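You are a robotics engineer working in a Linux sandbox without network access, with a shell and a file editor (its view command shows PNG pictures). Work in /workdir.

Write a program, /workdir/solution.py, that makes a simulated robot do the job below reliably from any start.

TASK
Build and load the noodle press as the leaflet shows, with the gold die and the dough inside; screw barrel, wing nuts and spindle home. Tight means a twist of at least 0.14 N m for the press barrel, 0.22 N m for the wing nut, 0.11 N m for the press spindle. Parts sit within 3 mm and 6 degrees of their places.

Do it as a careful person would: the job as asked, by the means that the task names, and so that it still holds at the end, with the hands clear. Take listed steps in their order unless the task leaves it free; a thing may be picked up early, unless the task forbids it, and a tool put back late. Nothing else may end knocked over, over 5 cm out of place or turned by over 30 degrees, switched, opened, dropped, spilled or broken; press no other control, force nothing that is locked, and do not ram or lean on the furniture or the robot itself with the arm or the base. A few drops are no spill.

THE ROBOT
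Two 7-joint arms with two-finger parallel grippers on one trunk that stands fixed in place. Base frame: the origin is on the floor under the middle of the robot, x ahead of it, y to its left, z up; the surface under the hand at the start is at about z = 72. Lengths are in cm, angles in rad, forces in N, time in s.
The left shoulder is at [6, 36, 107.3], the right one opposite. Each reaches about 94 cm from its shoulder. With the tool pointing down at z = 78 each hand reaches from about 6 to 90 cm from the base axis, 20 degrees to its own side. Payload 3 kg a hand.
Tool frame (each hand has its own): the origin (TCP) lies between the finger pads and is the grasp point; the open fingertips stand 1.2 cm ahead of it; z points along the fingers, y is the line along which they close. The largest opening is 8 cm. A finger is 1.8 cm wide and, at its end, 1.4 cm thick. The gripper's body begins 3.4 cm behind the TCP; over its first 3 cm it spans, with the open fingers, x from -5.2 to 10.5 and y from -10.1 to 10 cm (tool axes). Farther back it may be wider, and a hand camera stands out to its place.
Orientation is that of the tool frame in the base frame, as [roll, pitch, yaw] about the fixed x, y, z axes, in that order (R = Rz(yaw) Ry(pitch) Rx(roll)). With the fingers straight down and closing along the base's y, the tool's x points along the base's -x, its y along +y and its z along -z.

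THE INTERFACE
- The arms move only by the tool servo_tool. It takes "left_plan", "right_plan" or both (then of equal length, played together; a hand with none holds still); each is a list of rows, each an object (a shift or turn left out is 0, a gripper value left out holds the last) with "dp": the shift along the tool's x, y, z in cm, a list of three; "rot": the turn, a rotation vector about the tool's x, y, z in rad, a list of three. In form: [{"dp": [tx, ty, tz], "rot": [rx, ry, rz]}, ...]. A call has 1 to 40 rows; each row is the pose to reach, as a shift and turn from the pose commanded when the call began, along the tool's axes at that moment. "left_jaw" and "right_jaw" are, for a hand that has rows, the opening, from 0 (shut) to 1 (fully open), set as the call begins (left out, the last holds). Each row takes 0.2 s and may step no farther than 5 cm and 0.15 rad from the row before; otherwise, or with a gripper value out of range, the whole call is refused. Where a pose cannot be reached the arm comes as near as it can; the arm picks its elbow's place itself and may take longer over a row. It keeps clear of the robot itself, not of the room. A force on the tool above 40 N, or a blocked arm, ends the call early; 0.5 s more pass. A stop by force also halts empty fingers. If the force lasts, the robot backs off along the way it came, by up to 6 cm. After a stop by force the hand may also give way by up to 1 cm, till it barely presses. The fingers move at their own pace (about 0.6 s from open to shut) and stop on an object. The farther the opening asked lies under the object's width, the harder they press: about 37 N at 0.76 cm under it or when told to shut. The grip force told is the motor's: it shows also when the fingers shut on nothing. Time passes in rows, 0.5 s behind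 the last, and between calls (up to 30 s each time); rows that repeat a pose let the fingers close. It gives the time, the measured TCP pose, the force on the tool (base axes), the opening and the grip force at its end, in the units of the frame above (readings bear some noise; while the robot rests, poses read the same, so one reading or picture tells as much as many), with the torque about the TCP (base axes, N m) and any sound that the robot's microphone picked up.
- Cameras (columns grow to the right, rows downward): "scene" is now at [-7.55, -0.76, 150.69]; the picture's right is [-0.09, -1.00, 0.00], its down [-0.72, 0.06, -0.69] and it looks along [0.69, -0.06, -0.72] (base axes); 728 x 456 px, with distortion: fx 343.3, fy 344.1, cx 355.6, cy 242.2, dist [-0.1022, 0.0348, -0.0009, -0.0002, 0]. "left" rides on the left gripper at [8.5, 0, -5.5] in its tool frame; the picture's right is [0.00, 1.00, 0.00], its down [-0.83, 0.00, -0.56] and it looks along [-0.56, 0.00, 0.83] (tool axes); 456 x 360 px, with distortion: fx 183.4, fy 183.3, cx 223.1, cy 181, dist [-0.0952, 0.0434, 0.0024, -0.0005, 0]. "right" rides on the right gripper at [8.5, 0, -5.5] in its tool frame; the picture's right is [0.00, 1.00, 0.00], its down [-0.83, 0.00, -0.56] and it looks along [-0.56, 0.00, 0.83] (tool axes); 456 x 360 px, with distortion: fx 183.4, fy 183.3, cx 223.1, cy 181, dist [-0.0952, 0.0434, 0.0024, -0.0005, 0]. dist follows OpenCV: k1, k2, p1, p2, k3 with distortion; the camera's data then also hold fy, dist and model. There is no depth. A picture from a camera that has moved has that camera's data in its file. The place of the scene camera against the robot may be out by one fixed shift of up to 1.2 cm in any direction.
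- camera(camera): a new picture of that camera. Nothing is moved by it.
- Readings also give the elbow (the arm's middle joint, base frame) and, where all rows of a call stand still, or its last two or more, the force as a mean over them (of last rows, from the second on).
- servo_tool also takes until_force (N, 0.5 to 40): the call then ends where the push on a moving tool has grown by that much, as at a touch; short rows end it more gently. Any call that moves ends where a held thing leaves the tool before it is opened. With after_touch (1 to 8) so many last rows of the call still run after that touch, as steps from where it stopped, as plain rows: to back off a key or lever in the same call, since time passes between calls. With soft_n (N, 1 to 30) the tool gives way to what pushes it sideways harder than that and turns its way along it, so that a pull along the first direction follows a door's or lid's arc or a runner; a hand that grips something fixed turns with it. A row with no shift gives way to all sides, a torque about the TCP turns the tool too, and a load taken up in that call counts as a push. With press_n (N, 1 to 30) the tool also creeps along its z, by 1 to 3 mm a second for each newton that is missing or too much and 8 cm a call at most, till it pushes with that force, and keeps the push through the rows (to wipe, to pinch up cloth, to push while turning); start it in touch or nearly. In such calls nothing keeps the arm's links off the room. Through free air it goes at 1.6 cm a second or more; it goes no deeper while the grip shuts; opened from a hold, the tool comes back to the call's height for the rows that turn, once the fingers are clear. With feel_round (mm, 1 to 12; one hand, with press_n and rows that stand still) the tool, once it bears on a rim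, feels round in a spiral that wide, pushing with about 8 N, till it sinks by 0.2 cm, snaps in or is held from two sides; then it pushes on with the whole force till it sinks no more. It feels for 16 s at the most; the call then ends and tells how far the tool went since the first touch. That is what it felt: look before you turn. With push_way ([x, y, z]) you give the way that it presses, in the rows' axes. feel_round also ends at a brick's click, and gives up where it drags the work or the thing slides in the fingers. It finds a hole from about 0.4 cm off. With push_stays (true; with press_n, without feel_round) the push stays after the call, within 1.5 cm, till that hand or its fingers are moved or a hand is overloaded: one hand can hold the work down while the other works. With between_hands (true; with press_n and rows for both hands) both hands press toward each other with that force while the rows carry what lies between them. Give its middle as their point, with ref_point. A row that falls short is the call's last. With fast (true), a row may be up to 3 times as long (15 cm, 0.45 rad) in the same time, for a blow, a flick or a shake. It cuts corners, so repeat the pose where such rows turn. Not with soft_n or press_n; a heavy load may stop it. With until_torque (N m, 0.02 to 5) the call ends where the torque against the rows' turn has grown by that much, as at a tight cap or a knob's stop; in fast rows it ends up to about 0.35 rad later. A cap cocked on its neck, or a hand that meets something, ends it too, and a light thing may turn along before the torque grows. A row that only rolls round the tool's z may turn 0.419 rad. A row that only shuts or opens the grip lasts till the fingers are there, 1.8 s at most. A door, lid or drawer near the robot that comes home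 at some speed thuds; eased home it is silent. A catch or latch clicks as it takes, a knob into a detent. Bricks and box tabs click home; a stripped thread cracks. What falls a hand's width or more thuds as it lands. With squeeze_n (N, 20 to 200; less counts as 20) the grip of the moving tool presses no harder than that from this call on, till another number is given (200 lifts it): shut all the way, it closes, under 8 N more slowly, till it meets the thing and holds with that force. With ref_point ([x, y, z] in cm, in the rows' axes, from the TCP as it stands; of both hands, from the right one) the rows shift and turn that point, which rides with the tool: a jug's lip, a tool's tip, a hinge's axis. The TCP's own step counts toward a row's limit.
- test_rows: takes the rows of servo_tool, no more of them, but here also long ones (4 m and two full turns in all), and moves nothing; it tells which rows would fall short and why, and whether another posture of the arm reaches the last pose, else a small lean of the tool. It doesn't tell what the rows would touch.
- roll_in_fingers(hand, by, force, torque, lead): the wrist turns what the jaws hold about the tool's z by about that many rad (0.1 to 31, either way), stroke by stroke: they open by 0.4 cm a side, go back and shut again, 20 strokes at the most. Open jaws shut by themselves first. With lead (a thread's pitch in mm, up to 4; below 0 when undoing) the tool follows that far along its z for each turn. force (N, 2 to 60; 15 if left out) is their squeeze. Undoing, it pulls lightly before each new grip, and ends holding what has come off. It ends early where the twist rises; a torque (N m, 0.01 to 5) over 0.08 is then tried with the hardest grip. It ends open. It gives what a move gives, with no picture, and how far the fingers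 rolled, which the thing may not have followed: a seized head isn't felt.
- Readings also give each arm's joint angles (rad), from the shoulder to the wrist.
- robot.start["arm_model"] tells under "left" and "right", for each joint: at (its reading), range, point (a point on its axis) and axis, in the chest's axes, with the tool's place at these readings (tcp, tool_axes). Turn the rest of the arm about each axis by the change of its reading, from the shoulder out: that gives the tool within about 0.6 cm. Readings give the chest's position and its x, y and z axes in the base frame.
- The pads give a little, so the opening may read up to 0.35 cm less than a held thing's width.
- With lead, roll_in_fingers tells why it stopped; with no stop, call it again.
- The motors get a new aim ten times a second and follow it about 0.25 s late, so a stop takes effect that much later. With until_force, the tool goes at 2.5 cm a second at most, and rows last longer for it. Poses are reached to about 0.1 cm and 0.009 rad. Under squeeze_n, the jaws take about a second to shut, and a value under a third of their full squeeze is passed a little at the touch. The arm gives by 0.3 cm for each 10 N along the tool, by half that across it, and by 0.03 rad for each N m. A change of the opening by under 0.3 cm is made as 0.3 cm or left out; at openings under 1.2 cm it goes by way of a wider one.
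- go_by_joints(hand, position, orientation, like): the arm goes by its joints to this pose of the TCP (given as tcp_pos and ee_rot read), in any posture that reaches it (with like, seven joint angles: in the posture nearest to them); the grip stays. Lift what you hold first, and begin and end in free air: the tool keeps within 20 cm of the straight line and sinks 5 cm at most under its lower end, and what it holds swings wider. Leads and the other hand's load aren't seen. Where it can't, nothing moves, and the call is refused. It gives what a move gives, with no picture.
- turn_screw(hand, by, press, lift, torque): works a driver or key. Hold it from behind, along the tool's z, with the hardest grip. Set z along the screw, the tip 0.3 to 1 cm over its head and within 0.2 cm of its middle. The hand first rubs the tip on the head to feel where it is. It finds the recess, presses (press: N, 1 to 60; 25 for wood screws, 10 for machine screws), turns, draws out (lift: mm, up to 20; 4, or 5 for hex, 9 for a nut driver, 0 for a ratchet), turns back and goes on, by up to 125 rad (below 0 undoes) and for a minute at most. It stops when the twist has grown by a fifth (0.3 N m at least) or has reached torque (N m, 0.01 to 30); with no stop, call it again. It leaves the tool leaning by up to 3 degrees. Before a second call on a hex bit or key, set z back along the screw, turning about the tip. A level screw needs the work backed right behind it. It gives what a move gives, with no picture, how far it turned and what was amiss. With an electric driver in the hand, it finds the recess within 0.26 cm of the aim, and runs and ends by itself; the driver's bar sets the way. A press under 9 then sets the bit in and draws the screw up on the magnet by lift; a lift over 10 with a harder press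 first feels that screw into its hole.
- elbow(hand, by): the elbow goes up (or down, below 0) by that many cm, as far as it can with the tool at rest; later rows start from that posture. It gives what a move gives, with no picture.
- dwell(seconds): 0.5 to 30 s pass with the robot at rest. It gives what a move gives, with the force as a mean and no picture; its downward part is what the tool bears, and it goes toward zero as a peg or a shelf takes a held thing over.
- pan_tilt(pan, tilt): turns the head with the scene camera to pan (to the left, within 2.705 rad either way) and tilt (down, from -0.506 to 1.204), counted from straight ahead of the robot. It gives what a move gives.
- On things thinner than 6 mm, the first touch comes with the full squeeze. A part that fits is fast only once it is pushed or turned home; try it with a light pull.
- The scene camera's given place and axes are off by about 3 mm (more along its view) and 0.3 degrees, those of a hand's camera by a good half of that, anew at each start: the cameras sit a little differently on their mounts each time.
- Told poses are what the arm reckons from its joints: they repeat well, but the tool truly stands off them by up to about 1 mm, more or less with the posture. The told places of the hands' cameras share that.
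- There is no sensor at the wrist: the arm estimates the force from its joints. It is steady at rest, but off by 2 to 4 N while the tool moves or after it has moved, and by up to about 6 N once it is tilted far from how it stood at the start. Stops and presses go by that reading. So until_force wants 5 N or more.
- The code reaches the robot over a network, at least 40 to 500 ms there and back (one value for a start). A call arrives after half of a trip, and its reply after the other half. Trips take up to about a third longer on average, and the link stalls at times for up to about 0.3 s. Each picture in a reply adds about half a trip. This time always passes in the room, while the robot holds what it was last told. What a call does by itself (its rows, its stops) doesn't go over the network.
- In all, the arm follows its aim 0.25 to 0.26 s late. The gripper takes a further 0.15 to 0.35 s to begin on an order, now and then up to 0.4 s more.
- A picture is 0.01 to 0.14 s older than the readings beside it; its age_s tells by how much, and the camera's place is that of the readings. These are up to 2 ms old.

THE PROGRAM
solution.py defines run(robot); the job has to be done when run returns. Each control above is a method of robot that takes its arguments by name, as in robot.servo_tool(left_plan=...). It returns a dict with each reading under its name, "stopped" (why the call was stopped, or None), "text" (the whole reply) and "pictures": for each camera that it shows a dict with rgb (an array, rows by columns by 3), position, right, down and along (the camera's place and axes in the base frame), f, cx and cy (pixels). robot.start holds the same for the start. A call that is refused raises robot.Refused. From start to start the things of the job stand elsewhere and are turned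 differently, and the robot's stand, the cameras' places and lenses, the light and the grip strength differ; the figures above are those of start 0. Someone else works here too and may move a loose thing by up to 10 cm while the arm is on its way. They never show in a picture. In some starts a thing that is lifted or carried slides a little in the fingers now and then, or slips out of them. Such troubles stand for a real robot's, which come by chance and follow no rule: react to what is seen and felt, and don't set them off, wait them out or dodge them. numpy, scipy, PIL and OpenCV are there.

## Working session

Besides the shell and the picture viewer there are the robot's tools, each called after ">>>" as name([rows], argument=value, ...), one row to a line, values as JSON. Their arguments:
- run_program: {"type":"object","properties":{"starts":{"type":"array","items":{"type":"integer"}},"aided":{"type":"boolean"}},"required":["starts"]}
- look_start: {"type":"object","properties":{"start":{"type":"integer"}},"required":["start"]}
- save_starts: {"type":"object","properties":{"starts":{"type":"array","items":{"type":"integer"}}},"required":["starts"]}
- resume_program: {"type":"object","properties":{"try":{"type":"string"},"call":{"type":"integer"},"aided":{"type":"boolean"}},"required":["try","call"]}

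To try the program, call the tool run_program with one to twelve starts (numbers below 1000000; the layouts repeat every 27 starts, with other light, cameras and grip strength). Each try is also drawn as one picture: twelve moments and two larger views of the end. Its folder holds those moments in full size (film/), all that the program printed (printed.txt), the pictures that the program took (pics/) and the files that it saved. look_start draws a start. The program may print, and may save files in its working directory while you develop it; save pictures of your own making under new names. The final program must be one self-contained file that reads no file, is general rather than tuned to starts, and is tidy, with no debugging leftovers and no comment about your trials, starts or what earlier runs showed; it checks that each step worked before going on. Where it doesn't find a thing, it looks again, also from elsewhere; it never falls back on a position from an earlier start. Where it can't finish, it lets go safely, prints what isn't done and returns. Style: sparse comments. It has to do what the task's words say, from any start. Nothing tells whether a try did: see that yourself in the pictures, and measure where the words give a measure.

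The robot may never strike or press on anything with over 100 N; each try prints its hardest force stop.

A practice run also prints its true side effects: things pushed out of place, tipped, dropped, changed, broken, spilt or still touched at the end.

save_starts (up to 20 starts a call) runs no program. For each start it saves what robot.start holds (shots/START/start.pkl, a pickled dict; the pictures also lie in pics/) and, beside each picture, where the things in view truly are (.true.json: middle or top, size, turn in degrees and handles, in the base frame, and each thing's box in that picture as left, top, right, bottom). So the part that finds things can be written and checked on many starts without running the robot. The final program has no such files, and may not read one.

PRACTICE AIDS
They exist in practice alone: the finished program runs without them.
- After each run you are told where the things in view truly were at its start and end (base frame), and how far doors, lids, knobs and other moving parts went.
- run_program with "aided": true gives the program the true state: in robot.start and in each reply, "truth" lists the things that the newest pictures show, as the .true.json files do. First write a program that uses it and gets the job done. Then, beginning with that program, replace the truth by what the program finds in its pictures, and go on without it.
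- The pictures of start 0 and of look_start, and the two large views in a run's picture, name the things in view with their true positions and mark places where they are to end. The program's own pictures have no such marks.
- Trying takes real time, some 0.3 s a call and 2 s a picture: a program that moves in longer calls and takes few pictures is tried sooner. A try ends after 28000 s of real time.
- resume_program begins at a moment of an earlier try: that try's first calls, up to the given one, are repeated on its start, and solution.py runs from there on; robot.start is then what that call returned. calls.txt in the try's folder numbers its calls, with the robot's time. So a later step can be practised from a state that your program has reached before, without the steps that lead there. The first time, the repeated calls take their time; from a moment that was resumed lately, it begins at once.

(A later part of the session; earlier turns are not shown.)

```bash
cd /workdir; cat src/10_geometry.py src/20_shapes.py src/30_body.py src/60_hand.py
```

```text
"""Builds and loads the noodle press. Lengths in cm, angles in rad, poses as 4 x 4 matrices in the base frame."""
import itertools
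from collections import namedtuple
from functools import cached_property

import cv2
import numpy as np
from scipy.spatial.transform import Rotation

X, Y, Z = np.eye(3)
DOWN = np.diag([-1.0, 1.0, -1.0])
TABLE, TABLE_EDGE = 72.0, 54.0


class Trouble(Exception):
    """A step did not work this time."""


class Lost(Trouble):
    """Things are not where they were thought to be."""


# ---------------------------------------------------------------- geometry

def turn(vector):
    vector = np.asarray(vector, float)
    return Rotation.from_rotvec(vector.reshape(-1, 3)).as_matrix().reshape(vector.shape[:-1] + (3, 3))


def rotvec(R):
    return Rotation.from_matrix(R[..., :3, :3]).as_rotvec()


def pose(p=(0, 0, 0), R=np.eye(3)):
    p, R = np.asarray(p, float), np.asarray(R, float)
    T = np.zeros(np.broadcast_shapes(p.shape[:-1], R.shape[:-2]) + (4, 4))
    T[..., :3, :3], T[..., :3, 3], T[..., 3, 3] = R, p, 1
    return T


def inv(T):
    return np.linalg.inv(T)


def carry(T, points):
    return points @ np.swapaxes(T[..., :3, :3], -1, -2) + T[..., None, :3, 3]


def shifted(T, by):
    return pose(T[..., :3, 3] + by, T[..., :3, :3])


def spin(angle):
    return pose(R=turn(np.multiply.outer(angle, Z)))


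def dot(a, b):
    return np.sum(a * b, -1)


def norm(v):
    return np.linalg.norm(v, axis=-1)


def unit(v):
    return v / np.maximum(norm(v), 1e-9)[..., None]


def across(v, axis):
    return v - dot(v, axis)[..., None] * axis


def level(angle):
    return np.stack([np.cos(angle), np.sin(angle), np.zeros_like(angle, float)], -1)


def wrap(angle, period=2 * np.pi):
    return (angle + period / 2) % period - period / 2


def swing(a, b):
    """Rotation vector of the shortest turn from direction a to direction b."""
    axis = np.cross(a, b)
    axis = np.where(norm(axis)[..., None] > 1e-6, axis, np.cross(a, [0.6, 0.8, 0]))
    return unit(axis) * np.arccos(np.clip(dot(a, b), -1, 1))[..., None]


def heading(T):
    return np.arctan2(T[..., 1, 0], T[..., 0, 0])


def tool(p, yaw, lean=(0, 0, 0)):
    return pose(p, turn(lean) @ turn(np.multiply.outer(yaw, Z)) @ DOWN)


# ---------------------------------------------------------------- shapes of the kit

class Solid:
    """A convex prism along its frame's z; a round one may taper."""

    def __init__(self, outline, z0, z1, frame=pose(), taper=1.0, is_round=False):
        outline = np.asarray(outline, float)
        low = np.c_[outline * taper, np.full(len(outline), z0)]
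        high = np.c_[outline, np.full(len(outline), z1)]
        sides = unit(np.cross(np.roll(high, -1, 0) - high, high - low))
        edges = []
        for i in range(len(outline)):
            j = (i + 1) % len(outline)
            edges += [(high[i], high[j], sides[i], Z, True), (low[i], low[j], sides[i], -Z, True),
                      (low[j], high[j], sides[i], sides[j], not is_round)]
        self.edges = [(*carry(frame, np.array(e[:2])), frame[:3, :3] @ e[2], frame[:3, :3] @ e[3], e[4]) for e in edges]
        self.normals = np.vstack([sides, Z, -Z]) @ frame[:3, :3].T
        self.offsets = dot(self.normals, carry(frame, np.vstack([high, high[0], low[0]])))
        self.corners = carry(frame, np.vstack([low, high]))
        lo, hi = high.min(0) - [0, 0, z1 - z0], high.max(0)
        self.to_local, self.half, self.is_round = inv(frame @ pose((lo + hi) / 2)), (hi - lo) / 2, is_round

    def inside(self, count):
        middle = self.corners.mean(0)
        rim = (self.corners + np.multiply.outer([0, 0.25, 0.5, 0.75], np.roll(self.corners, 1, 0) - self.corners)).reshape(-1, 3)
        return middle + 0.7 * (rim[::1 + len(rim) // count] - middle)

    def distance(self, points):
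        q = np.abs(carry(self.to_local, points))
        q = np.c_[np.hypot(q[:, 0], q[:, 1]), q[:, 2]] - self.half[1:] if self.is_round else q - self.half
        return norm(np.maximum(q, 0)) + np.minimum(q.max(1), 0)

    def hides(self, points, eye, grown):
        gap = points @ self.normals.T - self.offsets - grown
        rate = (eye - points) @ self.normals.T
        t = -gap / np.where(np.abs(rate) < 1e-9, 1e-9, rate)
        return np.where(rate < -1e-9, t, 0).max(1).clip(0) < np.where(rate < -1e-9, 1, t).min(1)


def ring(r, n=24):
    return r * level(np.arange(n) * 2 * np.pi / n)[:, :2]


def disc(r, z0, z1, x=0.0, r0=None):
    return Solid(ring(r * 1.005), z0, z1, pose([x, 0, 0]), (r0 or r) / r, True)


def slab(sx, sy, z0, z1, x=0.0, y=0.0):
    return Solid(np.array([[1, 1], [-1, 1], [-1, -1], [1, -1]]) * [sx / 2, sy / 2], z0, z1, pose([x, y, 0]))


def mouth(r, z, x=0.0, facing=1):
    """The edge of a hole in a flat face."""
    points = np.c_[ring(r * 1.015, 12) + [x, 0], np.full(12, z)]
    return [(a, b, facing * Z, facing * Z, True) for a, b in zip(points, np.roll(points, -1, 0))]


class Shape:
    def __init__(self, solids, mouths=(), spacing=0.4, tinted=1):
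        self.solids = solids
        rows = []
        for a, b, n1, n2, sharp in sum([s.edges for s in solids] + list(mouths), []):
            count = max(1, round(norm(b - a) / spacing))
            for k in range(count):
                rows.append([*(a + (b - a) * (k + 0.5) / count), *unit(b - a), *n1, *n2, sharp, norm(b - a) / count])
        rows = np.array(rows)
        self.points, self.tangents, self.faces1, self.faces2 = (rows[:, i:i + 3] for i in (0, 3, 6, 9))
        self.sharp, self.lengths = rows[:, 12] > 0, rows[:, 13]
        self.corners = np.vstack([s.corners for s in solids])
        self.radius = norm(self.corners).max()
        self.core = np.vstack([solid.inside(33 // tinted) for solid in solids[:tinted]])
        chosen, gap = [], np.full(len(rows), 9.0)
        while gap.max() > 1.0:
            chosen.append(self.points[gap.argmax()])
            gap = np.minimum(gap, norm(self.points - chosen[-1]))
        self.hull = np.array(chosen)


def wing(side):
    outline = np.array([(0.7, 0.2), (1.1, 0.3), (1.9, 1.1), (1.9, 2.1), (1.2, 2.1), (0.7, 1.2)]) - [0, 1.05]
    return Solid(outline, -0.17, 0.17, spin(np.pi * (side < 0)) @ pose(R=turn(X * np.pi / 2)))


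def holes(r, z0, z1, xs=(0,)):
    return [mouth(r, z, x, facing) for x in xs for z, facing in ((z0, -1), (z1, 1))]


POST = 7.0
SHAPES = {
    'board': Shape([slab(63.9, 29.9, -0.6, 0)], spacing=2),
    'rails': Shape([slab(0.96, 15.9, 0, 1.2, x) for x in (-4.5, 4.5)], spacing=1),
    'block': Shape([slab(5, 5, 0, 2.75)], [mouth(0.69, 2.75)]),
    'leaflet': Shape([slab(44, 19.3, 0, 0.5, y=9.3),
                      Solid([(22, 30), (-22, 30), (-22, 0), (22, 0)], -0.3, 0.4, pose(R=turn(X * 1.1)))], spacing=3),
    'stand': Shape([slab(19.92, 10.92, 0, 1.2), disc(2.9, 1.1, 1.2)]
                   + [disc(r, z0, z1, x) for x in (-POST, POST)
                      for r, z0, z1 in ((0.93, 1.2, 6.55), (0.64, 6.55, 15.55), (0.36, 15.55, 18.25))], spacing=0.6),
    'cup': Shape([disc(2.86, -1.85, 1.75, r0=2.5)], [mouth(2.58, 1.75)]),
    'bridge': Shape([slab(17.56, 5.78, -0.8, 0.15), disc(2.16, 0.15, 0.75)],
                    [mouth(1.85, 0.75), *holes(0.71, -0.8, 0.15, (-POST, POST))], spacing=0.6),
    'die': Shape([disc(1.76, -0.5, 0.42)]),
    'ribbon die': Shape([disc(1.76, -0.5, 0.42)]),
    'barrel': Shape([disc(2.65, -2.9, -1.65), disc(2.04, -1.65, 2.87)], [mouth(1.77, 2.87), mouth(2.2, -2.9, facing=-1)], tinted=2),
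    'dough': Shape([disc(1.43, -1.55, 1.4)]),
    'piston': Shape([disc(1.6, -1.45, -0.5), disc(0.87, -0.5, 1.38)]),
    'yoke': Shape([slab(17.54, 2.97, -0.6, 0.55)], holes(0.46, -0.6, 0.55, (-POST, POST)) + holes(0.63, -0.6, 0.55), spacing=0.6),
    'nut': Shape([disc(0.8, -1.05, 0.06), wing(1), wing(-1)], holes(0.4, -1.05, 0.06), spacing=0.3, tinted=3),
    'spindle': Shape([Solid(ring(2.24, 6)[:, ::-1] * [-1, 1], 1.58, 3.1), disc(0.52, -3.1, 1.58)]),
    'elbow room': Shape([disc(6, -2, 2)], spacing=3),
    'sliding room': Shape([slab(23.2, 14.2, 0, 1.2)], spacing=3),
    'pads': Shape([slab(1.73, 0.92, -0.47, 1.04, y=y) for y in (-4.46, 4.46)], spacing=0.2),
    'finger': Shape([slab(1.8, 1.45, -0.5, 1.1, y=0.68),
                     Solid([(1.4, 0.1), (0.9, -0.4), (2.1, -3.5), (3.7, -3.5), (3.0, -1.5)], -0.95, 0.95, pose(R=np.array([Y, Z, X]).T))]),
}


class Thing:
    def __init__(self, kind, T):
        self.kind, self.shape, self.T = kind, SHAPES[kind], T
        self.tried_grasps, self.confirmed = [], False

    @property
    def p(self):
        return self.T[:3, 3]

    @property
    def up(self):
        """The vertical in the thing's own axes."""
        return self.T[2, :3]


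def clearance(balls, things):
    """The least gap between each set of balls (x, y, z, r) and the things."""
    flat = balls.reshape(-1, 4)
    gaps = np.full(len(flat), 3.0)
    for thing in things:
        corners = carry(thing.T, thing.shape.corners)
        near = np.flatnonzero(flat[:, 2] - flat[:, 3] < corners[:, 2].max() + 3)
        outside = np.maximum(corners.min(0) - flat[near, :3], flat[near, :3] - corners.max(0)).max(1)
        near = near[outside < flat[near, 3] + 3]
        if len(near):
            local = carry(inv(thing.T), flat[near, :3])
            for solid in thing.shape.solids:
                gaps[near] = np.minimum(gaps[near], solid.distance(local) - flat[near, 3])
    return gaps.reshape(balls.shape[:-1]).min(-1)


# ---------------------------------------------------------------- the arm's reach and bulk

SIDES = {'right': 1, 'left': -1}
UPPER_ARM, FOREARM, WRIST_OFFSET, WRIST_BACK = 32.66, 39.28, 8.8, 20.7
ROLL_RANGE = (-3.45, 1.9)
TIP = 1.25
PALM = np.array([(0, y, z, r) for y in np.linspace(-8.3, 8.3, 9) for z, r in ((-5.3, 2.0), (-8.0, 2.3))]
                + [(x, y, -4.3, 0.9) for x in (-1, 1) for y in (-9.2, 9.2)]
                + [(-3.7, 0, -6, 2), (9.4, 0, -6.2, 1.9), (3.5, 0, -8.8, 1), (5.3, 0, -8, 1), (7.1, 0, -7.2, 1)]
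                + [(0, 0, z, 4.6) for z in (-13, -16.5, -20.5, -25)] + [(0, y, -12.7, 2.6) for y in (-6.5, 6.5)])
FINGER = np.array([(x, y, z, 0.45) for x in (-0.45, 0.45) for y in (0.45, 0.95) for z in (0.8, 0.0)]
                  + [(0, 1.1, -1.2, 0.95), (0, 1.6, -2.5, 1.05)])
TIPS = np.array([(x, y, TIP, 0) for x in (-0.9, 0.9) for y in (0, 1.4)])


def paired(balls, opening):
    """Both fingers' balls at each opening."""
    one = balls + np.multiply.outer(np.asarray(opening) / 2, [0, 1, 0, 0])[..., None, :]
    return np.concatenate([one, one * [1, -1, 1, 1]], -2)


def placed(T, balls):
    centres = carry(T, balls[..., :3])
    return np.concatenate([centres, np.broadcast_to(balls[..., 3:], centres.shape[:-1] + (1,))], -1)


def posture(hand, T):
    """For tool poses: the reach to spare, the last joint's angle and the balls of wrist and forearm."""
    side = SIDES[hand]
    shoulder = np.array([6, -36 * side, 107.3])
    x, z = T[..., :3, 0], T[..., :3, 2]
    joint = T[..., :3, 3] - WRIST_BACK * z
    back = unit(across(shoulder - joint, z))
    for settled in (False, True):
        wrist = joint + WRIST_OFFSET * back
        span, line = norm(wrist - shoulder), unit(wrist - shoulder)
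        bend = np.arccos(np.clip((span ** 2 + FOREARM ** 2 - UPPER_ARM ** 2) / (2 * span * FOREARM), -1, 1)) + 0.21
        forearm = np.cos(bend)[..., None] * line - np.sin(bend)[..., None] * unit(across(Z, line))
        if not settled:
            back = -unit(across(forearm + line, z))
    in_plane = np.hypot(dot(line, back), dot(line, z))
    pitch = np.arctan2(-dot(line, back), dot(line, z)) - np.arccos(np.clip(np.cos(bend) / in_plane, -1, 1))
    roll = wrap(side * np.arctan2(dot(np.cross(back, x), z), dot(back, x)) + 0.785) - 0.785
    spare = np.minimum.reduce([UPPER_ARM + FOREARM - 0.15 - span, 10 * (pitch + 0.45),
                               10 * (roll - ROLL_RANGE[0]), 10 * (ROLL_RANGE[1] - roll)])
    inner = side * np.cross(z, back)
    links = [(wrist - b * back + i * inner - f * forearm, r) for b, i, f, r in (
        (4.4, 0, 0, 5.0), (0, 0, 0, 5.4), (0, 4, 0, 5.6), (0, 8, 0, 5.2), (0, 8.5, 6, 3.6), (0, 8.5, 11, 3.4),
        (0, 6, 17, 4.4), (0, 0, 23, 6.2), (0, 0, 31, 6.2))]
    doubt = np.clip(0.9 / np.sin(np.abs(pitch).clip(0.15, 1.5)) - 0.9, 0, 4)  # a nearly straight wrist may swivel
    balls = np.stack([np.concatenate([c, (r + doubt)[..., None]], -1) for c, r in links], -2)
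    return spare, roll, balls


# ---------------------------------------------------------------- moving one hand

def bearing(hand, T, roll):
    """A tool pose as place, lean and yaw, with the yaw counted so that the last joint stays in its range."""
    lean = swing(-Z, T[:3, 2])
    expected = np.arctan2(T[1, 3] + 36 * SIDES[hand], T[0, 3] - 6) - SIDES[hand] * roll
    yaw = expected + wrap(heading(turn(-lean) @ T[:3, :3] @ DOWN) - expected)
    return np.r_[T[:3, 3], lean, yaw]


def row_count(a, b, step, angle=0.135):
    d = b - a
    turning = (norm(d[3:]) + 0.15 * min(norm(d[3:6]), abs(d[6]))) / (2.9 if norm(d[:6]) < 1e-9 else 1)
    return int(np.ceil(max(norm(d[:3]) / step, turning / angle) - 1e-9))


def leg(a, b, step, angle=0.135):
    rows = np.linspace(a, b, row_count(a, b, step, angle) + 1)[1:]
    return tool(rows[:, :3], rows[:, 6], rows[:, 3:6]) if len(rows) else np.zeros((0, 4, 4))


def routes(a, b, loaded):
    """Ways from a to b: up, across and down, the lowest first. A load may go round by the front or the side."""
    far = norm((a - b)[:2]) > 6
    low = max(min(a[2], b[2]), 0 if loaded else 82) if far else max(a[2], b[2])
    tops = [(np.r_[a[:2], max(a[2], h), a[3:]], np.r_[b[:2], max(b[2], h), b[3:]], h)
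            for h in [low] + [h for h in (78, 80, 84, 88, 92, 95, 98, 101, 105) if h > low + 1]]
    lanes = [[(x, y) for y in ys] for x in (67, 62) for ys in ([a[1]], [b[1]], [a[1], b[1]])]
    lanes += [[(x, a[1] + dy) for x in xs] for dy in (-14, -7, 7, 14) for xs in ([a[0]], [a[0], 64]) if a[0] > 70 and b[2] < 85]
    for lane, (start, end, height) in itertools.product([[]] + lanes * (loaded and bool(far)), tops):
        lengths = np.cumsum(norm(np.diff([a[:2], *lane, b[:2]], axis=0)))
        in_passing = np.hypot(lengths[-1], end[2] - start[2]) / 4.6 * 0.11 + 0.15
        extra = np.eye(7)[6] * (b - a - np.clip(b - a, -in_passing, in_passing))
        for first, last in [(start + extra, end), (start, end - extra)] * int(abs(extra[6]) > 0.3) + [(start, end)]:
            corners = [np.r_[xy, height, (first + (last - first) * s / lengths[-1])[3:]] for xy, s in zip(lane, lengths)]
            yield [a, start, first, *corners, last, end, b]
    for start, end, _ in tops:
        yield [a, start, np.r_[min(60, a[0], b[0]), (start + end)[1:3] / 2, 0, 0, 0, (a[6] + b[6]) / 2], end, b]


def hazard(way, world):
    """How bad it would be if the load fell on this way: from high up, among things or near the edge of the reach."""
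    p = np.vstack([np.linspace(a[:3], b[:3], row_count(a, b, 4.6) + 1) for a, b in zip(way, way[1:]) if norm(b - a) > 0.01] + [way[0][:3]])
    below = np.c_[p[:, :2], np.tile([TABLE + 1, 3.5], (len(p), 1))]
    awkward = (clearance(below[:, None], [t for t in world if t.kind != 'board']) < 0) | (abs(p[:, 0] - 72) > 13)
    return (p[:, 2] - TABLE + 3) @ (1 + 2 * awkward)


class Hand:
    def __init__(self, cell, name):
        self.cell, self.name, self.lens = cell, name, Lens()
        self.load = self.grasp = None
        self.parked = False

    def reading(self, key):
        return self.cell.reply[f'{self.name}_{key}']

    @property
    def T(self):
        return pose(self.reading('tcp_pos'), Rotation.from_euler('xyz', self.reading('ee_rot')).as_matrix())

    @property
    def p(self):
        return self.T[:3, 3]

    @property
    def opening(self):
        return self.reading('opening')

    @property
    def roll(self):
        return self.reading('joint angles')[6]

    @property
    def yaw(self):
        return bearing(self.name, self.T, self.roll)[6]

    @property
    def twist(self):
        """The torque against a clockwise turn."""
        return self.reading('ft_torque')[2]

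    @property
    def held(self):
        return Thing(self.load.kind, self.T @ self.load.T)

    def look(self):
        picture = self.cell.robot.camera(camera=self.name)['pictures'][self.name]
        return View(picture, self.T, self.opening, self.lens)

    def feels_load(self):
        return self.opening > self.grasp.hold.width - 0.75 and (self.load.kind == 'dough' or self.reading('grasp_force') > 1)

    def check_hold(self):
        if self.load and not self.feels_load():
            raise Trouble(f'the {self.load.kind} slipped in the fingers')

    def send(self, shifts, turns, jaw=None, **options):
        """Plays rows given in the tool's axes. Returns why the call stopped, if it did."""
        options[f'{self.name}_plan'] = [{'dp': list(map(float, d)), 'rot': list(map(float, w))} for d, w in zip(shifts, turns)]
        if jaw is not None:
            options[f'{self.name}_jaw'] = float(np.clip(jaw / 8, 0, 1))
        self.parked = False
        self.cell.reply = self.cell.robot.servo_tool(**options)
        return self.cell.reply['stopped']

    def play(self, poses, jaw=None, **options):
        """Goes through poses of the base frame."""
        while len(poses):
            rows = inv(self.T) @ poses[:40]
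            turns = rotvec(rows)
            count = next((i for i in range(1, len(rows)) if norm(turns[i]) > 2.95), len(rows))
            stopped = self.send(rows[:count, :3, 3], turns[:count], jaw, **options)
            if stopped:
                return stopped
            poses, jaw = poses[count:], None
            if len(poses):
                poses = np.concatenate([self.between(poses[0], 4.6)[:-1], poses])
        return None

    def between(self, goal, step, angle=0.135):
        start = self.T
        d, w = goal[:3, 3] - start[:3, 3], rotvec(goal @ inv(start))
        rolls_only = norm(d) < 0.3 and norm(across(w, start[:3, 2])) < 0.02 and norm(w) > 0.3
        count = int(np.ceil(max(norm(d) / step, norm(w) / (0.145 if rolls_only else angle), 1)))
        share = np.arange(1, count + 1)[:, None] / count
        return pose(start[:3, 3] + share * d, turn(share * w) @ start[:3, :3])

    def line(self, goal, step=3.0, jaw=None, **options):
        return self.play(self.between(goal, step), jaw, **options)

    def settle(self, goal, within=0.06):
        """Goes to a near pose and takes out what the joints' friction leaves."""
        for _ in range(3):
            if norm((self.p - goal[:3, 3])[:2]) < within and abs(self.p[2] - goal[2, 3]) < 0.15 \
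                    and norm(rotvec(goal @ inv(self.T))) < within / 10:
                break
            self.line(goal, 1.5)

    def touch_down(self, goal, force=6.0, step=0.3):
        """Sinks toward the pose, slowly at the end; true if something was met on the way."""
        drag = np.clip(-self.reading('contact_force')[2], 0, 6)
        poses = self.between(goal, step)
        if self.p[2] > goal[2, 3] + 1:
            poses = np.concatenate([self.between(shifted(goal, 0.6 * Z), step), shifted(goal, np.outer([0.4, 0.25, 0.12, 0], Z))])
        stopped = self.play(poses, until_force=float(force + drag)) or ''
        if 'blocked' in stopped:
            raise Trouble('the arm was blocked')
        return 'force' in stopped

    def feel_round(self, width):
        """Feels for a hole under the load; true if the load sank or is held from two sides."""
        still = np.zeros((3, 3))
        return 'sank' in (self.send(still, still, press_n=6, feel_round=width, push_way=list(map(float, -self.T[2, :3]))) or '')

    def rise(self, height, jaw=None):
        self.line(shifted(self.T, height * Z), 2.5, jaw)

    def set_jaw(self, opening, **options):
        self.send(np.zeros((2, 3)), np.zeros((2, 3)), opening, **options)

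    def wait(self):
        self.cell.reply = self.cell.robot.dwell(seconds=0.5)

    def gaps(self, poses, world, jaw):
        spare, balls = bulk(self.name, poses)
        extra = np.vstack([paired(FINGER, opening) for opening in (self.opening, jaw) if opening is not None])
        if self.load:
            hull = carry(self.load.T, self.load.shape.hull)
            extra = np.vstack([extra, np.c_[hull, np.full(len(hull), 0.3)]])
        gap = room(balls, world)
        return spare, gap, np.minimum(gap, room(placed(poses, extra), world))

    def route(self, goal, world, jaw=None):
        a, b = bearing(self.name, self.T, self.roll), bearing(self.name, goal, posture(self.name, goal)[1])
        ends = self.gaps(np.array([self.T, goal]), world, jaw)
        best, best_margin = None, -np.inf
        ways = routes(a, b, self.load is not None)
        for way in sorted(ways, key=lambda w: hazard(w, world)) if self.load else ways:
            parts = [leg(p, q, 1.4, 0.09) for p, q in zip(way, way[1:])]
            poses = np.concatenate([goal[None], *parts])
            spare, bulk_gap, gap = self.gaps(poses, world, jaw)
            crossing = slice(1 + len(parts[0]), len(poses) - len(parts[-1]))
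            short_hop = norm(a[:3] - b[:3]) < 8 and norm((a - b)[:2]) < 2 and norm((a - b)[3:]) < 0.2
            wanted = min(1.3, ends[2].min() - 0.3) if short_hop else 1.3
            margin = min(gap[crossing].min(initial=9) - wanted, bulk_gap.min() - min(0.5, ends[1].min() - 0.3),
                         (spare.min() - min(0, ends[0].min())) / 2 + 0.5)
            if margin > best_margin:
                best, best_margin = way, margin
            if margin >= 0:
                break
        if best_margin < -1.0:
            raise Trouble('no free way for the hand')
        steps = [2.5] + [4.0 if self.load else 4.6] * (len(best) - 3) + [3.0]
        legs = [rows for rows in map(leg, best, best[1:], steps) if len(rows)] or [goal[None]]
        if self.load:  # a repeated row keeps the arm from cutting the corner
            legs = [np.concatenate([rows, rows[-1:]]) for rows in legs[:-1]] + legs[-1:]
        return np.concatenate(legs)

    def go(self, goal, jaw=None):
        """Travels to the pose around everything that is known."""
        self.cell.make_way(self)
        for attempt in range(3):
            if attempt == 2 or self.is_wound_up():
                self.unwind()
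            stopped = self.play(self.route(goal, self.cell.obstacles(), jaw), jaw)
            self.check_hold()
            if stopped and 'left the tool' not in stopped:
                raise Trouble(f'the arm was stopped: {stopped}')
            if norm(self.p - goal[:3, 3]) < 1 and norm(rotvec(goal @ inv(self.T))) < 0.06 and not self.is_wound_up():
                return self.lift_elbow()
        raise Trouble('the arm did not get there')

    def lift_elbow(self):
        """Keeps the elbow at the top, where the model of the arm has it."""
        joints = self.reading('joint angles')
        if abs(np.sin(joints[1]) * np.sin(joints[2])) > 0.24:
            self.cell.reply = self.cell.robot.elbow(hand=self.name, by=30)
            note('elbow', self.name, joints[2], None, self.reading('joint angles')[2])

    def is_wound_up(self):
        joints = self.reading('joint angles')
        return abs(joints[2]) > 1.5 or abs(joints[4]) > 2.5

    def unwind(self):
        """Takes up the arm's usual posture, well away from the work."""
        note('unwind', self.name, 0, None, self.reading('joint angles'))
        self.draw_back(52, 36, 104)
        self.cell.reply = self.cell.robot.go_by_joints(
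            hand=self.name, position=list(self.reading('tcp_pos')), orientation=list(self.reading('ee_rot')),
            like=[0, -0.2, 0, 2.4, 0, 1, float(posture(self.name, self.T)[1])])

    def draw_back(self, x, outward, z):
        side = SIDES[self.name]
        yaw = np.clip(side * self.yaw, -1.7, 2.9) * side
        self.play(self.route(tool([x, -outward * side, z], yaw), self.cell.obstacles()))

    def park(self):
        self.draw_back(38, 47, 101)
        self.parked = True
```

```bash
cd /workdir; cat src/75_handling.py
```

```text
# ---------------------------------------------------------------- taking and putting down

LIGHT_GRIP, FIRM_GRIP, FULL_GRIP = 20, 28, 200
AWKWARD = 16
DOUGH_WIDEST, LEAST_STEP = 2.95, 0.22
# Heights above the seat: where the part first meets it, under which the part counts as in, and how deep it is led.
# feel: how wide to feel round where it catches, in mm
Descent = namedtuple('Descent', 'rim entered deepest feel')


def adapted(move, before, part):
    """The move for the part as it really lies, or None if it has to be planned again."""
    axis = 2 if part.kind in ROUND else slice(0, 3)
    choices = before @ spin(np.array([0, np.pi]))
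    before = min(choices, key=lambda T: np.abs(T[:3, axis] - part.T[:3, axis]).max())
    if move.grasp.cost > 9 or np.abs(before[:3, axis] - part.T[:3, axis]).max() > 0.06 or norm(before[:3, 3] - part.p) > 0.5:
        return None
    change = rotvec(part.T @ inv(before)) * Z if part.kind not in ROUND else swing(before[:3, 2], part.T[:3, 2]) * Z
    return move._replace(grasp=move.grasp._replace(T=pose(part.p, turn(change)) @ pose(-before[:3, 3]) @ move.grasp.T))


def take(cell, part, plan, depth=0):
    """Plans a move, checks it from near by and lifts the part. Returns the move, or None if nothing was lifted."""
    move = plan(cell.obstacles(part))
    if clear_way(cell, part, plan, move, depth):
        return None
    for attempt in range(4):
        before, seen_from = part.T, move.grasp
        part.tried_grasps.append(seen_from.T)  # stays on the list if the arm is stopped on its way there
        is_there = cell.inspect(part, seen_from)
        part.tried_grasps.pop()
        if not is_there:
            return None
        move = adapted(move, before, part) or plan(cell.obstacles(part))
        if move is None:
            return None
        if attempt or move.grasp.hand == seen_from.hand:
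            note('move', part.kind, move.cost, part, move.grasp.hand, move.grasp.hold, move.place is not None and move.place[:3, 3])
            grip(cell, part, move.grasp)
            return move


def pinch_dough(hand):
    """Closes till the fingers just bear on the dough. They overshoot a short step, so the opening asked never lies far
    under its width, which would dent it."""
    clear = DOUGH_WIDEST
    for attempt in range(12):
        hand.set_jaw(3.7 + 0.03 * (attempt % 4), squeeze_n=FULL_GRIP)
        hand.set_jaw(clear + 0.17 + 0.02 * (attempt % 3))
        if hand.opening - LEAST_STEP < clear - 0.07:
            continue
        hand.set_jaw(hand.opening - LEAST_STEP)
        forces = [hand.reading('grasp_force')]
        for _ in range(2):
            hand.wait()
            forces.append(hand.reading('grasp_force'))
        note('pinch', 'dough', clear, None, hand.opening, *forces)
        if np.mean(forces) > 0.55:
            return
        clear = min(clear - 0.02, hand.opening + 0.07)
    raise Trouble('the fingers did not feel the dough')


def grip(cell, part, grasp):
    hand = cell.hands[grasp.hand]
    part.tried_grasps.append(grasp.T)
    hand.go(shifted(grasp.T, 5 * Z), grasp.opening)
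    for force in (6, 8, 10):
        touched = hand.touch_down(grasp.T, force, 0.45)
        if hand.p[2] < grasp.T[2, 3] + 0.4:
            break
    else:
        raise Lost(f'the fingers did not get down beside the {part.kind}')
    if touched and tip_room(grasp.T, grasp.opening, grasp.hold.width, cell.obstacles()) < 0.3:
        hand.rise(0.1)
    if part.kind == 'dough':
        pinch_dough(hand)
    else:
        hand.set_jaw(0, squeeze_n=LIGHT_GRIP if part.kind == 'cup' else FULL_GRIP)
    note('grip', part.kind, hand.opening, None, hand.reading('grasp_force'), hand.p - grasp.T[:3, 3])
    if abs(hand.opening - grasp.hold.width) > 0.6:
        hand.set_jaw(max(grasp.opening, hand.opening + 0.5))
        raise Trouble(f'the fingers did not close on the {part.kind} as planned')
    in_hand = inv(hand.T) @ grasp.T @ grasp.in_hand
    in_hand[1, 3] = grasp.in_hand[1, 3]
    if part.p[2] > 80 and 'force' in (hand.line(shifted(hand.T, 0.6 * Z), 0.15, until_force=14) or ''):
        hand.set_jaw(grasp.opening)
        raise Trouble(f'the {part.kind} does not come off')
    hand.load, hand.grasp = Thing(part.kind, in_hand), grasp
    cell.loose.remove(part)
    hand.line(shifted(hand.T, (4.5 if part.kind == 'dough' else 3) * Z), 1.5)
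    hand.check_hold()
    if part.kind == 'dough' and not still_holds(cell, hand):
        raise Trouble('the dough slipped out of the fingers')


def still_holds(cell, hand):
    return hand.feels_load() and (hand.load.kind != 'dough' or cell.follow_load(hand, hand.look()))


def release(hand, opening):
    """Lets go, withdraws upward and returns the part as it was left."""
    part = hand.held
    hand.set_jaw(opening)
    hand.load = None
    hand.rise(5)
    return part


def put_down(cell, hand, place):
    kind, resting = hand.load.kind, place @ hand.grasp.in_hand
    if kind == 'spindle' and resting[2, 2] > 0.9:
        return stand_in_block(cell, hand, resting)
    place = shifted(place, max(0, resting[2, 3] - (place @ hand.load.T)[2, 3]) * Z * (kind == 'dough'))
    hand.go(shifted(place, 2 * Z))
    for force in (5.5, 7.5):
        hand.touch_down(shifted(place, (0 if kind == 'dough' else -0.3) * Z), force, 0.3)
        if hand.p[2] < place[2, 3] + 0.3:
            break
    part = laid_flat(release(hand, hand.grasp.opening), cell.obstacles())
    part.T[2, 3] -= footing(part, cell.obstacles()) * (kind in BARS)
    cell.loose.append(part)
    return part


def upright_at(T, p):
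    return pose(p, turn(swing(T[:3, 2], Z)) @ T[:3, :3])


def stand_in_block(cell, hand, resting):
    block = cell.known('block')
    for _ in range(3):
        hand.go(shifted(upright_at(resting, block.p + 3.3 * Z) @ inv(hand.load.T), 4.6 * Z))
        view = hand.look()
        cell.follow_load(hand, view)
        result = fit(block, [view], [*cell.obstacles(block), hand.held], [0.2, 0.2, 0.06, 0, 0, 0.01])
        note('block', 'block', result.share, result.thing, result.sight)
        block.T[:2, 3] = result.thing.p[:2]
        seat = upright_at(resting, block.p + 3.3 * Z)
        if lower(hand, seat, Descent(2.6, 1.6, 0.0, 7)):
            release(hand, hand.grasp.opening)
            cell.loose.append(Thing('spindle', seat))
            return cell.loose[-1]
    raise Trouble('the spindle did not go into its block')


def lower(hand, seat, descent):
    """Lowers the held part into its seat, feeling round where it catches. True if it went in."""
    goal = seat @ inv(hand.load.T)
    hand.settle(shifted(goal, (descent.rim + 0.4) * Z))
    for attempt in range(4):
        hand.touch_down(shifted(goal, descent.deepest * Z), 6 + attempt, 0.2 if hand.p[2] - goal[2, 3] < 4 else 0.4)
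        hand.check_hold()
        note('lower', hand.load.kind, hand.p[2] - goal[2, 3], hand.held, hand.reading('contact_force'))
        if hand.p[2] - goal[2, 3] < descent.entered:
            return True
        if descent.feel:
            found = hand.feel_round(descent.feel)
            hand.check_hold()
            note('felt', hand.load.kind, hand.p[2] - goal[2, 3], hand.held, hand.p - goal[:3, 3], hand.reading('contact_force'))
            if not found and attempt:
                break
            if found and hand.p[2] - goal[2, 3] < descent.entered + 0.25:
                return True
            goal[:2, 3] = hand.p[:2] if found else goal[:2, 3]
    return False


def bring(cell, kind, stud):
    """Gets a part into a hand, held so that it can be seated."""
    part, moves, used_places = None, 0, []
    for _ in range(12):
        targets = seats(kind, cell.stand, stud)
        if part not in cell.loose:
            part = nearest_loose(cell, kind, targets[0, :3, 3])
        if not cell.settled:
            move_aside(cell, part)
            prepare(cell, False)
            continue
        hands = seating_hands(kind, targets, cell.obstacles(part))
        move = take(cell, part, lambda world: plan_step(part, world, hands, targets, used_places, 10 * moves))
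        if move and move.place is None:
            return cell.hands[move.grasp.hand]
        if move:
            part, moves = put_down(cell, cell.hands[move.grasp.hand], move.place), moves + 1
            used_places += [Thing(kind, part.T.copy())] * bool(part.up[2] > 0.7)
    raise Trouble(f'the {kind} could not be taken the right way')


def nearest_loose(cell, kind, point):
    if not any(t.kind == kind for t in cell.loose):
        cell.mirages = []
        cell.survey()
    if not any(t.kind == kind for t in cell.loose):
        raise Trouble(f'the {kind} was not found')
    return min((t for t in cell.loose if t.kind == kind), key=lambda t: norm(t.p - point))


def ease(part, world):
    """The cost of the best grasp there is."""
    return min([g.cost for g in any_grasps(part, world)[:1]] + [99])


def move_aside(cell, part, keep_free=(), depth=0):
    """Puts the part down where it is easy to take once the press is built."""
    stand = building_site(cell)
    future = [stand, *finished_press(stand), *keep_free]
    stud = np.sign((inv(stand.T) @ part.T)[0, 3]) * POST * (part.kind == 'nut')
    hands = seating_hands(part.kind, seats(part.kind, stand, stud), cell.fixed + [stand])
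    for _ in range(9):
        move = take(cell, part, lambda world: plan_step(part, world, hands, None, future), depth)
        if move:
            hand = cell.hands[move.grasp.hand]
            left = put_down(cell, hand, move.place)
            if not standing(left):  # it may have rolled or toppled
                cell.confirm(left, [hand.look()], [hand.name])
        if move or part not in cell.loose:
            return
    raise Trouble(f'the {part.kind} could not be moved aside')


def lies_on(upper, part):
    hull = carry(part.T, part.shape.hull)
    above = np.c_[hull[hull[:, 2] > part.p[2]] + 0.7 * Z, np.zeros((hull[:, 2] > part.p[2]).sum())]
    return upper.p[2] > part.p[2] and clearance(above[None], [upper])[0] < 0


def clear_way(cell, part, plan, move, depth):
    """Moves what hinders the plan for the part: another part or the stand. True if it did so."""
    others = [t for t in cell.loose if t is not part and t.kind != 'ribbon die'] if depth < 2 else []
    keep_free = [Thing('elbow room', pose(part.p))]
    for other in others:
        if lies_on(other, part):
            move_aside(cell, other, keep_free, depth + 1)
            return True
    if move and move.grasp.cost < AWKWARD + 6 * (part.kind == 'nut'):
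        return False
    posts_free = all(t.kind != 'yoke' for t in cell.built) and all(t.p[2] < 78 for t in cell.loose)
    if posts_free and depth < 2 and ease(part, cell.fixed + cell.press) >= AWKWARD + 12 * bool(cell.built) and make_room(cell, part, depth):
        return True
    near = [t for t in others if not move or norm(t.p - part.p) < t.shape.radius + part.shape.radius + 8]
    plans = [(plan(cell.obstacles(part, other)), other) for other in near]
    freed, other = min((p for p in plans if p[0]), key=lambda p: p[0].cost + 5 * (p[1].kind in BARS), default=(None, None))
    if freed and (not move or freed.grasp.cost < move.grasp.cost - 8):
        if freed.place is not None:
            resting = freed.place @ freed.grasp.in_hand
            keep_free += [Thing(part.kind, resting), Thing('elbow room', pose(resting[:3, 3]))]
        move_aside(cell, other, keep_free, depth + 1)
        return True
    if move:
        return False
    part.confirmed = not part.confirmed
    if part.confirmed:
        cell.confirm(part)
    elif part.kind not in BARS or any_grasps(part, cell.obstacles(part)) or not drag_nearer(cell, part):
        raise Trouble(f'there is no way to take the {part.kind}')
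    return True


def drag_nearer(cell, bar):
    plan = plan_drag(bar, cell.obstacles(bar))
    if plan is None:
        return False
    hand, path = cell.hands[plan[0]], plan[1]
    hand.go(shifted(path[0], 4 * Z), 0)
    thing, score = cell.locate(bar, [hand.look()], 2.5)
    note('drag', bar.kind, score, thing)
    if score >= LEAST_SCORE[bar.kind]:
        holes = [min(carry(t.T, np.array([[-POST, 0, 0.55], [POST, 0, 0.55]])), key=lambda p: norm(p - path[0, :3, 3])) for t in (bar, thing)]
        path = shifted(path, holes[1] - holes[0])
        hand.settle(shifted(path[0], 2 * Z), 0.1)
        hand.touch_down(shifted(path[0], -0.7 * Z), 6, 0.2)
        note('hook', bar.kind, hand.p[2] - path[0, 2, 3], None, hand.reading('contact_force'))
        for step in np.diff(path[:, :3, 3], axis=0):
            hand.line(shifted(hand.T, step), 0.5, press_n=7, push_way=list(map(float, -hand.T[2, :3])))
            note('hooked', bar.kind, hand.p[2] - path[0, 2, 3], None, hand.p, hand.reading('contact_force'))
        hand.rise(5)
    cell.loose.remove(bar)
    if not cell.search_near(bar.kind, hand.p, 15):
        cell.survey()
    return True


def make_room(cell, part=None, depth=0):
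    """Slides the stand to a better place, or first moves a part that is in its way. True if it did either."""
    move, in_the_way = plan_shift(cell.press, cell.home, cell.obstacles(), part, depth < 2) or (None, [])
    if in_the_way:
        move_aside(cell, in_the_way[0], [Thing('sliding room', T) for T in move.place[3::3]], depth + 1)
    elif move:
        shift_stand(cell, move)
    return move is not None


def shift_stand(cell, move):
    grasp = move.grasp
    hand = cell.hands[grasp.hand]
    hand.go(shifted(grasp.T, 6 * Z), grasp.opening)
    cell.follow_stand([hand.look()])
    start = cell.stand.T @ inv(grasp.in_hand)
    hand.settle(shifted(start, 5 * Z), 0.1)
    for force in (8, 10):
        hand.touch_down(start, force, 0.45)
        if hand.p[2] < start[2, 3] + 0.5:
            break
    else:
        raise Lost('the fingers did not get down beside the post')
    hand.set_jaw(0, squeeze_n=FULL_GRIP)
    was_propped, way = is_propped(cell.stand.T), start @ inv(grasp.T) @ move.place
    way = way[np.r_[[0] * 4, 0:len(way), [-1] * 5]]
    raised = np.minimum(np.r_[1:len(way) + 1], np.r_[len(way) - 1:-1:-1]).clip(0, 5) / 5
    rows = shifted(tipped(way, np.sign(inv(grasp.in_hand)[0, 3]), 0.09 * raised), np.outer(0.4 * raised, Z)) @ inv(grasp.in_hand)
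    if hand.opening > 0.9:
        hand.play(np.concatenate([hand.between(rows[0], 0.5, 0.04), rows[1:]]))
    note('shift', 'stand', hand.opening, None, hand.reading('contact_force'), hand.p - rows[-1, :3, 3], rows[-1, :3, 3] - start[:3, 3])
    cell.put_stand(levelled(way[norm(rows[:, :3, 3] - hand.p).argmin()], cell.home))
    cell.settled = False
    if hand.opening > 0.5:
        hand.set_jaw(grasp.opening + 1)
    hand.rise(6)
    if not cell.follow_stand(cell.look_at(cell.stand.p + 6 * Z, 2, [hand.name]), slack=1.5):
        raise Lost('the stand is not where it was slid')
    if was_propped or is_propped(cell.stand.T):
        raise Lost('the stand came down on something')


def is_astray(cell):
    return displacement(cell.stand.T, cell.home) > 1.07


def building_site(cell):
    return Thing('stand', cell.home if is_astray(cell) else cell.stand.T)


def shut_in(cell, part):
    """Whether the part would be hard to take once the press is built."""
    stand = building_site(cell)
    if part.kind == 'ribbon die' or clearance(np.r_[part.p, part.shape.radius + 10][None], [stand]) >= 3:
        return False
    press = finished_press(stand) * (part.kind not in ('cup', 'bridge'))
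    return ease(part, [*cell.fixed, stand, *press]) > max(AWKWARD - 4, ease(part, cell.fixed) + 6)


def prepare(cell, fetching):
    """Fetches the parts that the built press would shut in, and brings the stand into reach of the hands."""
    if not cell.stand:
        cell.survey()
    for _ in range(16):
        part = next((t for t in cell.loose if fetching and shut_in(cell, t)), None)
        if part:
            move_aside(cell, part)
        elif stand_strain(cell.stand) < 3 and not is_astray(cell) or not make_room(cell):
            break
    cell.settled = True
```

```bash
cd /workdir; grep -n 'barrel' runs/052_start96/log.txt | cut -c1-220 | head -60; grep -n "screw" runs/052_start96/log.txt | cut -c1-160 | head -40
```

```text
9:  21 #18 v7 survey barrel 0.79 [ 83.94 -22.41  75.5 ] t0 ERR [-0.16 -0.01  0.  ] t0
69:== barrel at call 125
72: 307 #128 v30 look barrel 0.90 [ 84.01 -22.43  75.5 ] t0 ERR [-0.09 -0.03  0.  ] t0
73: 310 #130 v31 both barrel 0.85 [ 84.03 -22.44  75.5 ] t0 ERR [-0.07 -0.04  0.  ] t0 0.90 0.80
74: 310 #130 v31 move barrel 4.41 [ 84.03 -22.44  75.5 ] t0 right hold((0, 0, 0), 4.0, 'seat') False
75: 318 #133 v31 grip barrel 4.03 35.10 [-0.02 -0.03  0.09]
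77:!! barrel: the barrel slipped in the fingers
78: 324 #138 v32 lost barrel 0.87 [ 84.13 -22.56  75.5 ] t0 ERR [-0.17 -0.06  0.  ] t0 [np.float64(0.8693778620009878)]
79:== barrel at call 138
80: 328 #140 v33 look barrel 0.89 [ 84.21 -22.5   75.5 ] t0 ERR [-0.09 -0.    0.  ] t0
81: 331 #142 v34 both barrel 0.86 [ 84.23 -22.49  75.5 ] t0 ERR [-0.07  0.01  0.  ] t0 0.88 0.85
82: 331 #142 v34 move barrel 4.72 [ 84.23 -22.49  75.5 ] t0 right hold((0, 0, 0), 4.0, 'seat') False
83: 339 #145 v34 grip barrel 4.09 35.80 [0.03 0.1  0.03]
84: 345 #148 v35 held barrel 0.62 [74.89 -2.62 86.29] t1 ERR [-0.11 -0.02  0.09] t0 160.39 [ 0.06  0.05 -0.07] 0.81
86: 350 #150 v35 lower barrel 0.57 [74.93 -2.55 83.67] t1 [0.9, -1.8, 0.6]
87: 350 #150 v35 sweep barrel 2.50 0.20
88: 355 #152 v35 stroke barrel 0.00 0.07 4.06 28.10  [ 0.03 -0.04  2.93] [0.0, -2.1, 1.8]
89: 361 #154 v35 stroke barrel 2.09 0.15 4.06 27.80  [ 0.04 -0.01  2.88] [2.7, 1.3, 2.3]
90: 367 #156 v35 stroke barrel 4.18 0.07 4.06 27.50  [0.04 0.01 2.93] [1.6, 2.6, 1.1]
91: 374 #159 v35 stroke barrel 6.27 0.07 4.06 27.60  [ 0.01 -0.02  2.9 ] [-1.3, 0.7, 1.9]
92: 381 #161 v35 stroke barrel 8.35 -0.05 4.06 27.40  [0.04 0.02 2.82] [0.2, -0.3, -1.4]
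93: 387 #163 v35 stroke barrel 10.43 0.01 4.03 27.80  [ 0.02 -0.01  2.95] [1.0, 1.4, 2.7]
94: 392 #165 v35 stroke barrel 12.52 -0.06 4.03 27.50  [ 0.02 -0.01  2.82] [0.7, 0.6, -0.1]
95: 398 #167 v35 stroke barrel 14.60 -0.03 4.03 28.60  [0.02 0.01 2.77] [4.0, 1.4, 0.5]
96: 405 #169 v35 stroke barrel 16.68 -0.02 3.95 25.00  [-0.06 -0.05  2.67] [0.4, -3.3, 1.6]
104: 420 #180 v35 stroke barrel 18.76 0.37 4.06 31.80  [ 0.04 -0.05  2.76] [1.5, -1.1, 0.3]
112: 435 #190 v35 stroke barrel 20.84 0.13 4.06 27.90  [-0.01 -0.07  2.75] [-1.1, -2.0, 2.9]
120: 450 #201 v35 stroke barrel 22.93 0.16 4.06 27.80  [ 0.03 -0.05  2.79] [2.0, -0.4, 0.6]
128: 465 #211 v35 stroke barrel 25.02 0.24 4.06 30.40  [-0.03 -0.07  2.76] [-1.6, -0.6, 4.9]
136: 481 #221 v35 stroke barrel 27.10 0.26 4.06 28.80  [0.05 0.01 2.74] [2.6, -0.5, 4.5]
144: 494 #231 v35 stroke barrel 29.18 0.37 4.06 31.20  [ 0.01 -0.07  2.76] [-0.3, -1.4, 2.5]
146: 497 #234 v36 seated barrel 0.74 [74.94 -2.65 83.28] t0 ERR [-0.06 -0.05  0.18] t0 [ 0.01 -0.06  0.18]
147:!! barrel: the barrel is not tight
148:== barrel at call 235
151: 506 #238 v36 sweep barrel 2.50 0.20
152: 513 #240 v36 stroke barrel 0.00 0.28 4.06 28.10  [-0.01 -0.06  3.02] [0.8, 1.4, 2.2]
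154: 517 #242 v36 stroke barrel 2.07 -0.01 4.06 27.40 5 (right hand): the torque grew by the amount [-0.01  0.08  2.92] [1.3, 0.6, 2.5]
163: 531 #252 v36 stroke barrel 3.07 -0.16 4.06 31.80 9 (right hand): the torque grew by the amount [-0.02 -0.05  3.  ] [-1.2, -1.2, 2.3]
170: 540 #261 v37 seated barrel 0.73 [74.92 -2.62 83.28] t0 ERR [-0.08 -0.02  0.18] t0 [ 0.01 -0.04  0.18]
97: 411 #173 v35 more screw 0.16 3.95 28.00 0.40
98: 412 #174 v35 more screw 0.12 3.95 28.10 0.40
99: 413 #175 v35 more screw 0.11 3.95 27.40 0.40
100: 414 #176 v35 more screw 0.10 3.95 27.90 0.40
101: 415 #177 v35 more screw 0.20 3.95 27.80 0.40
102: 416 #178 v35 more screw 0.17 3.95 27.80 0.40
103: 417 #179 v35 more screw 0.26 3.95 27.50 0.40
105: 426 #183 v35 more screw 0.35 4.06 27.50 0.40
106: 427 #184 v35 more screw 0.23 4.06 27.40 0.40
107: 428 #185 v35 more screw 0.16 4.03 26.40 0.40
108: 428 #186 v35 more screw 0.05 4.00 25.50 0.40
109: 429 #187 v35 more screw 0.16 3.98 24.80 0.40
110: 430 #188 v35 more screw 0.09 3.95 24.30 0.40
111: 431 #189 v35 more screw 0.11 3.95 23.90 0.40
113: 441 #194 v35 more screw 0.13 4.06 27.50 0.43
114: 442 #195 v35 more screw 0.18 4.06 26.90 0.43
115: 443 #196 v35 more screw 0.08 4.03 26.90 0.43
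116: 444 #197 v35 more screw 0.13 4.00 25.90 0.43
117: 445 #198 v35 more screw 0.11 3.98 25.40 0.43
118: 446 #199 v35 more screw 0.16 3.98 24.40 0.43
119: 447 #200 v35 more screw 0.24 3.95 24.10 0.43
121: 456 #204 v35 more screw 0.22 4.06 27.80 0.46
122: 457 #205 v35 more screw 0.03 4.06 26.70 0.46
123: 458 #206 v35 more screw 0.16 4.03 26.80 0.46
124: 459 #207 v35 more screw 0.06 4.03 26.00 0.46
125: 460 #208 v35 more screw 0.11 3.98 25.00 0.46
126: 461 #209 v35 more screw 0.03 3.95 24.20 0.46
127: 462 #210 v35 more screw 0.23 3.95 23.90 0.46
129: 471 #214 v35 more screw 0.24 4.06 27.60 0.46
130: 472 #215 v35 more screw 0.27 4.06 27.30 0.46
131: 473 #216 v35 more screw 0.23 4.03 26.90 0.46
132: 474 #217 v35 more screw 0.03 4.03 25.80 0.46
133: 475 #218 v35 more screw 0.12 3.98 25.60 0.46
134: 476 #219 v35 more screw 0.16 3.98 24.90 0.46
135: 477 #220 v35 more screw 0.24 3.95 23.80 0.46
137: 486 #224 v35 more screw 0.18 4.06 28.20 0.46
138: 487 #225 v35 more screw 0.09 4.06 27.40 0.46
139: 488 #226 v35 more screw 0.16 4.03 27.00 0.46
140: 489 #227 v35 more screw 0.07 4.03 26.30 0.46
141: 490 #228 v35 more screw -0.02 3.98 25.20 0.46
```

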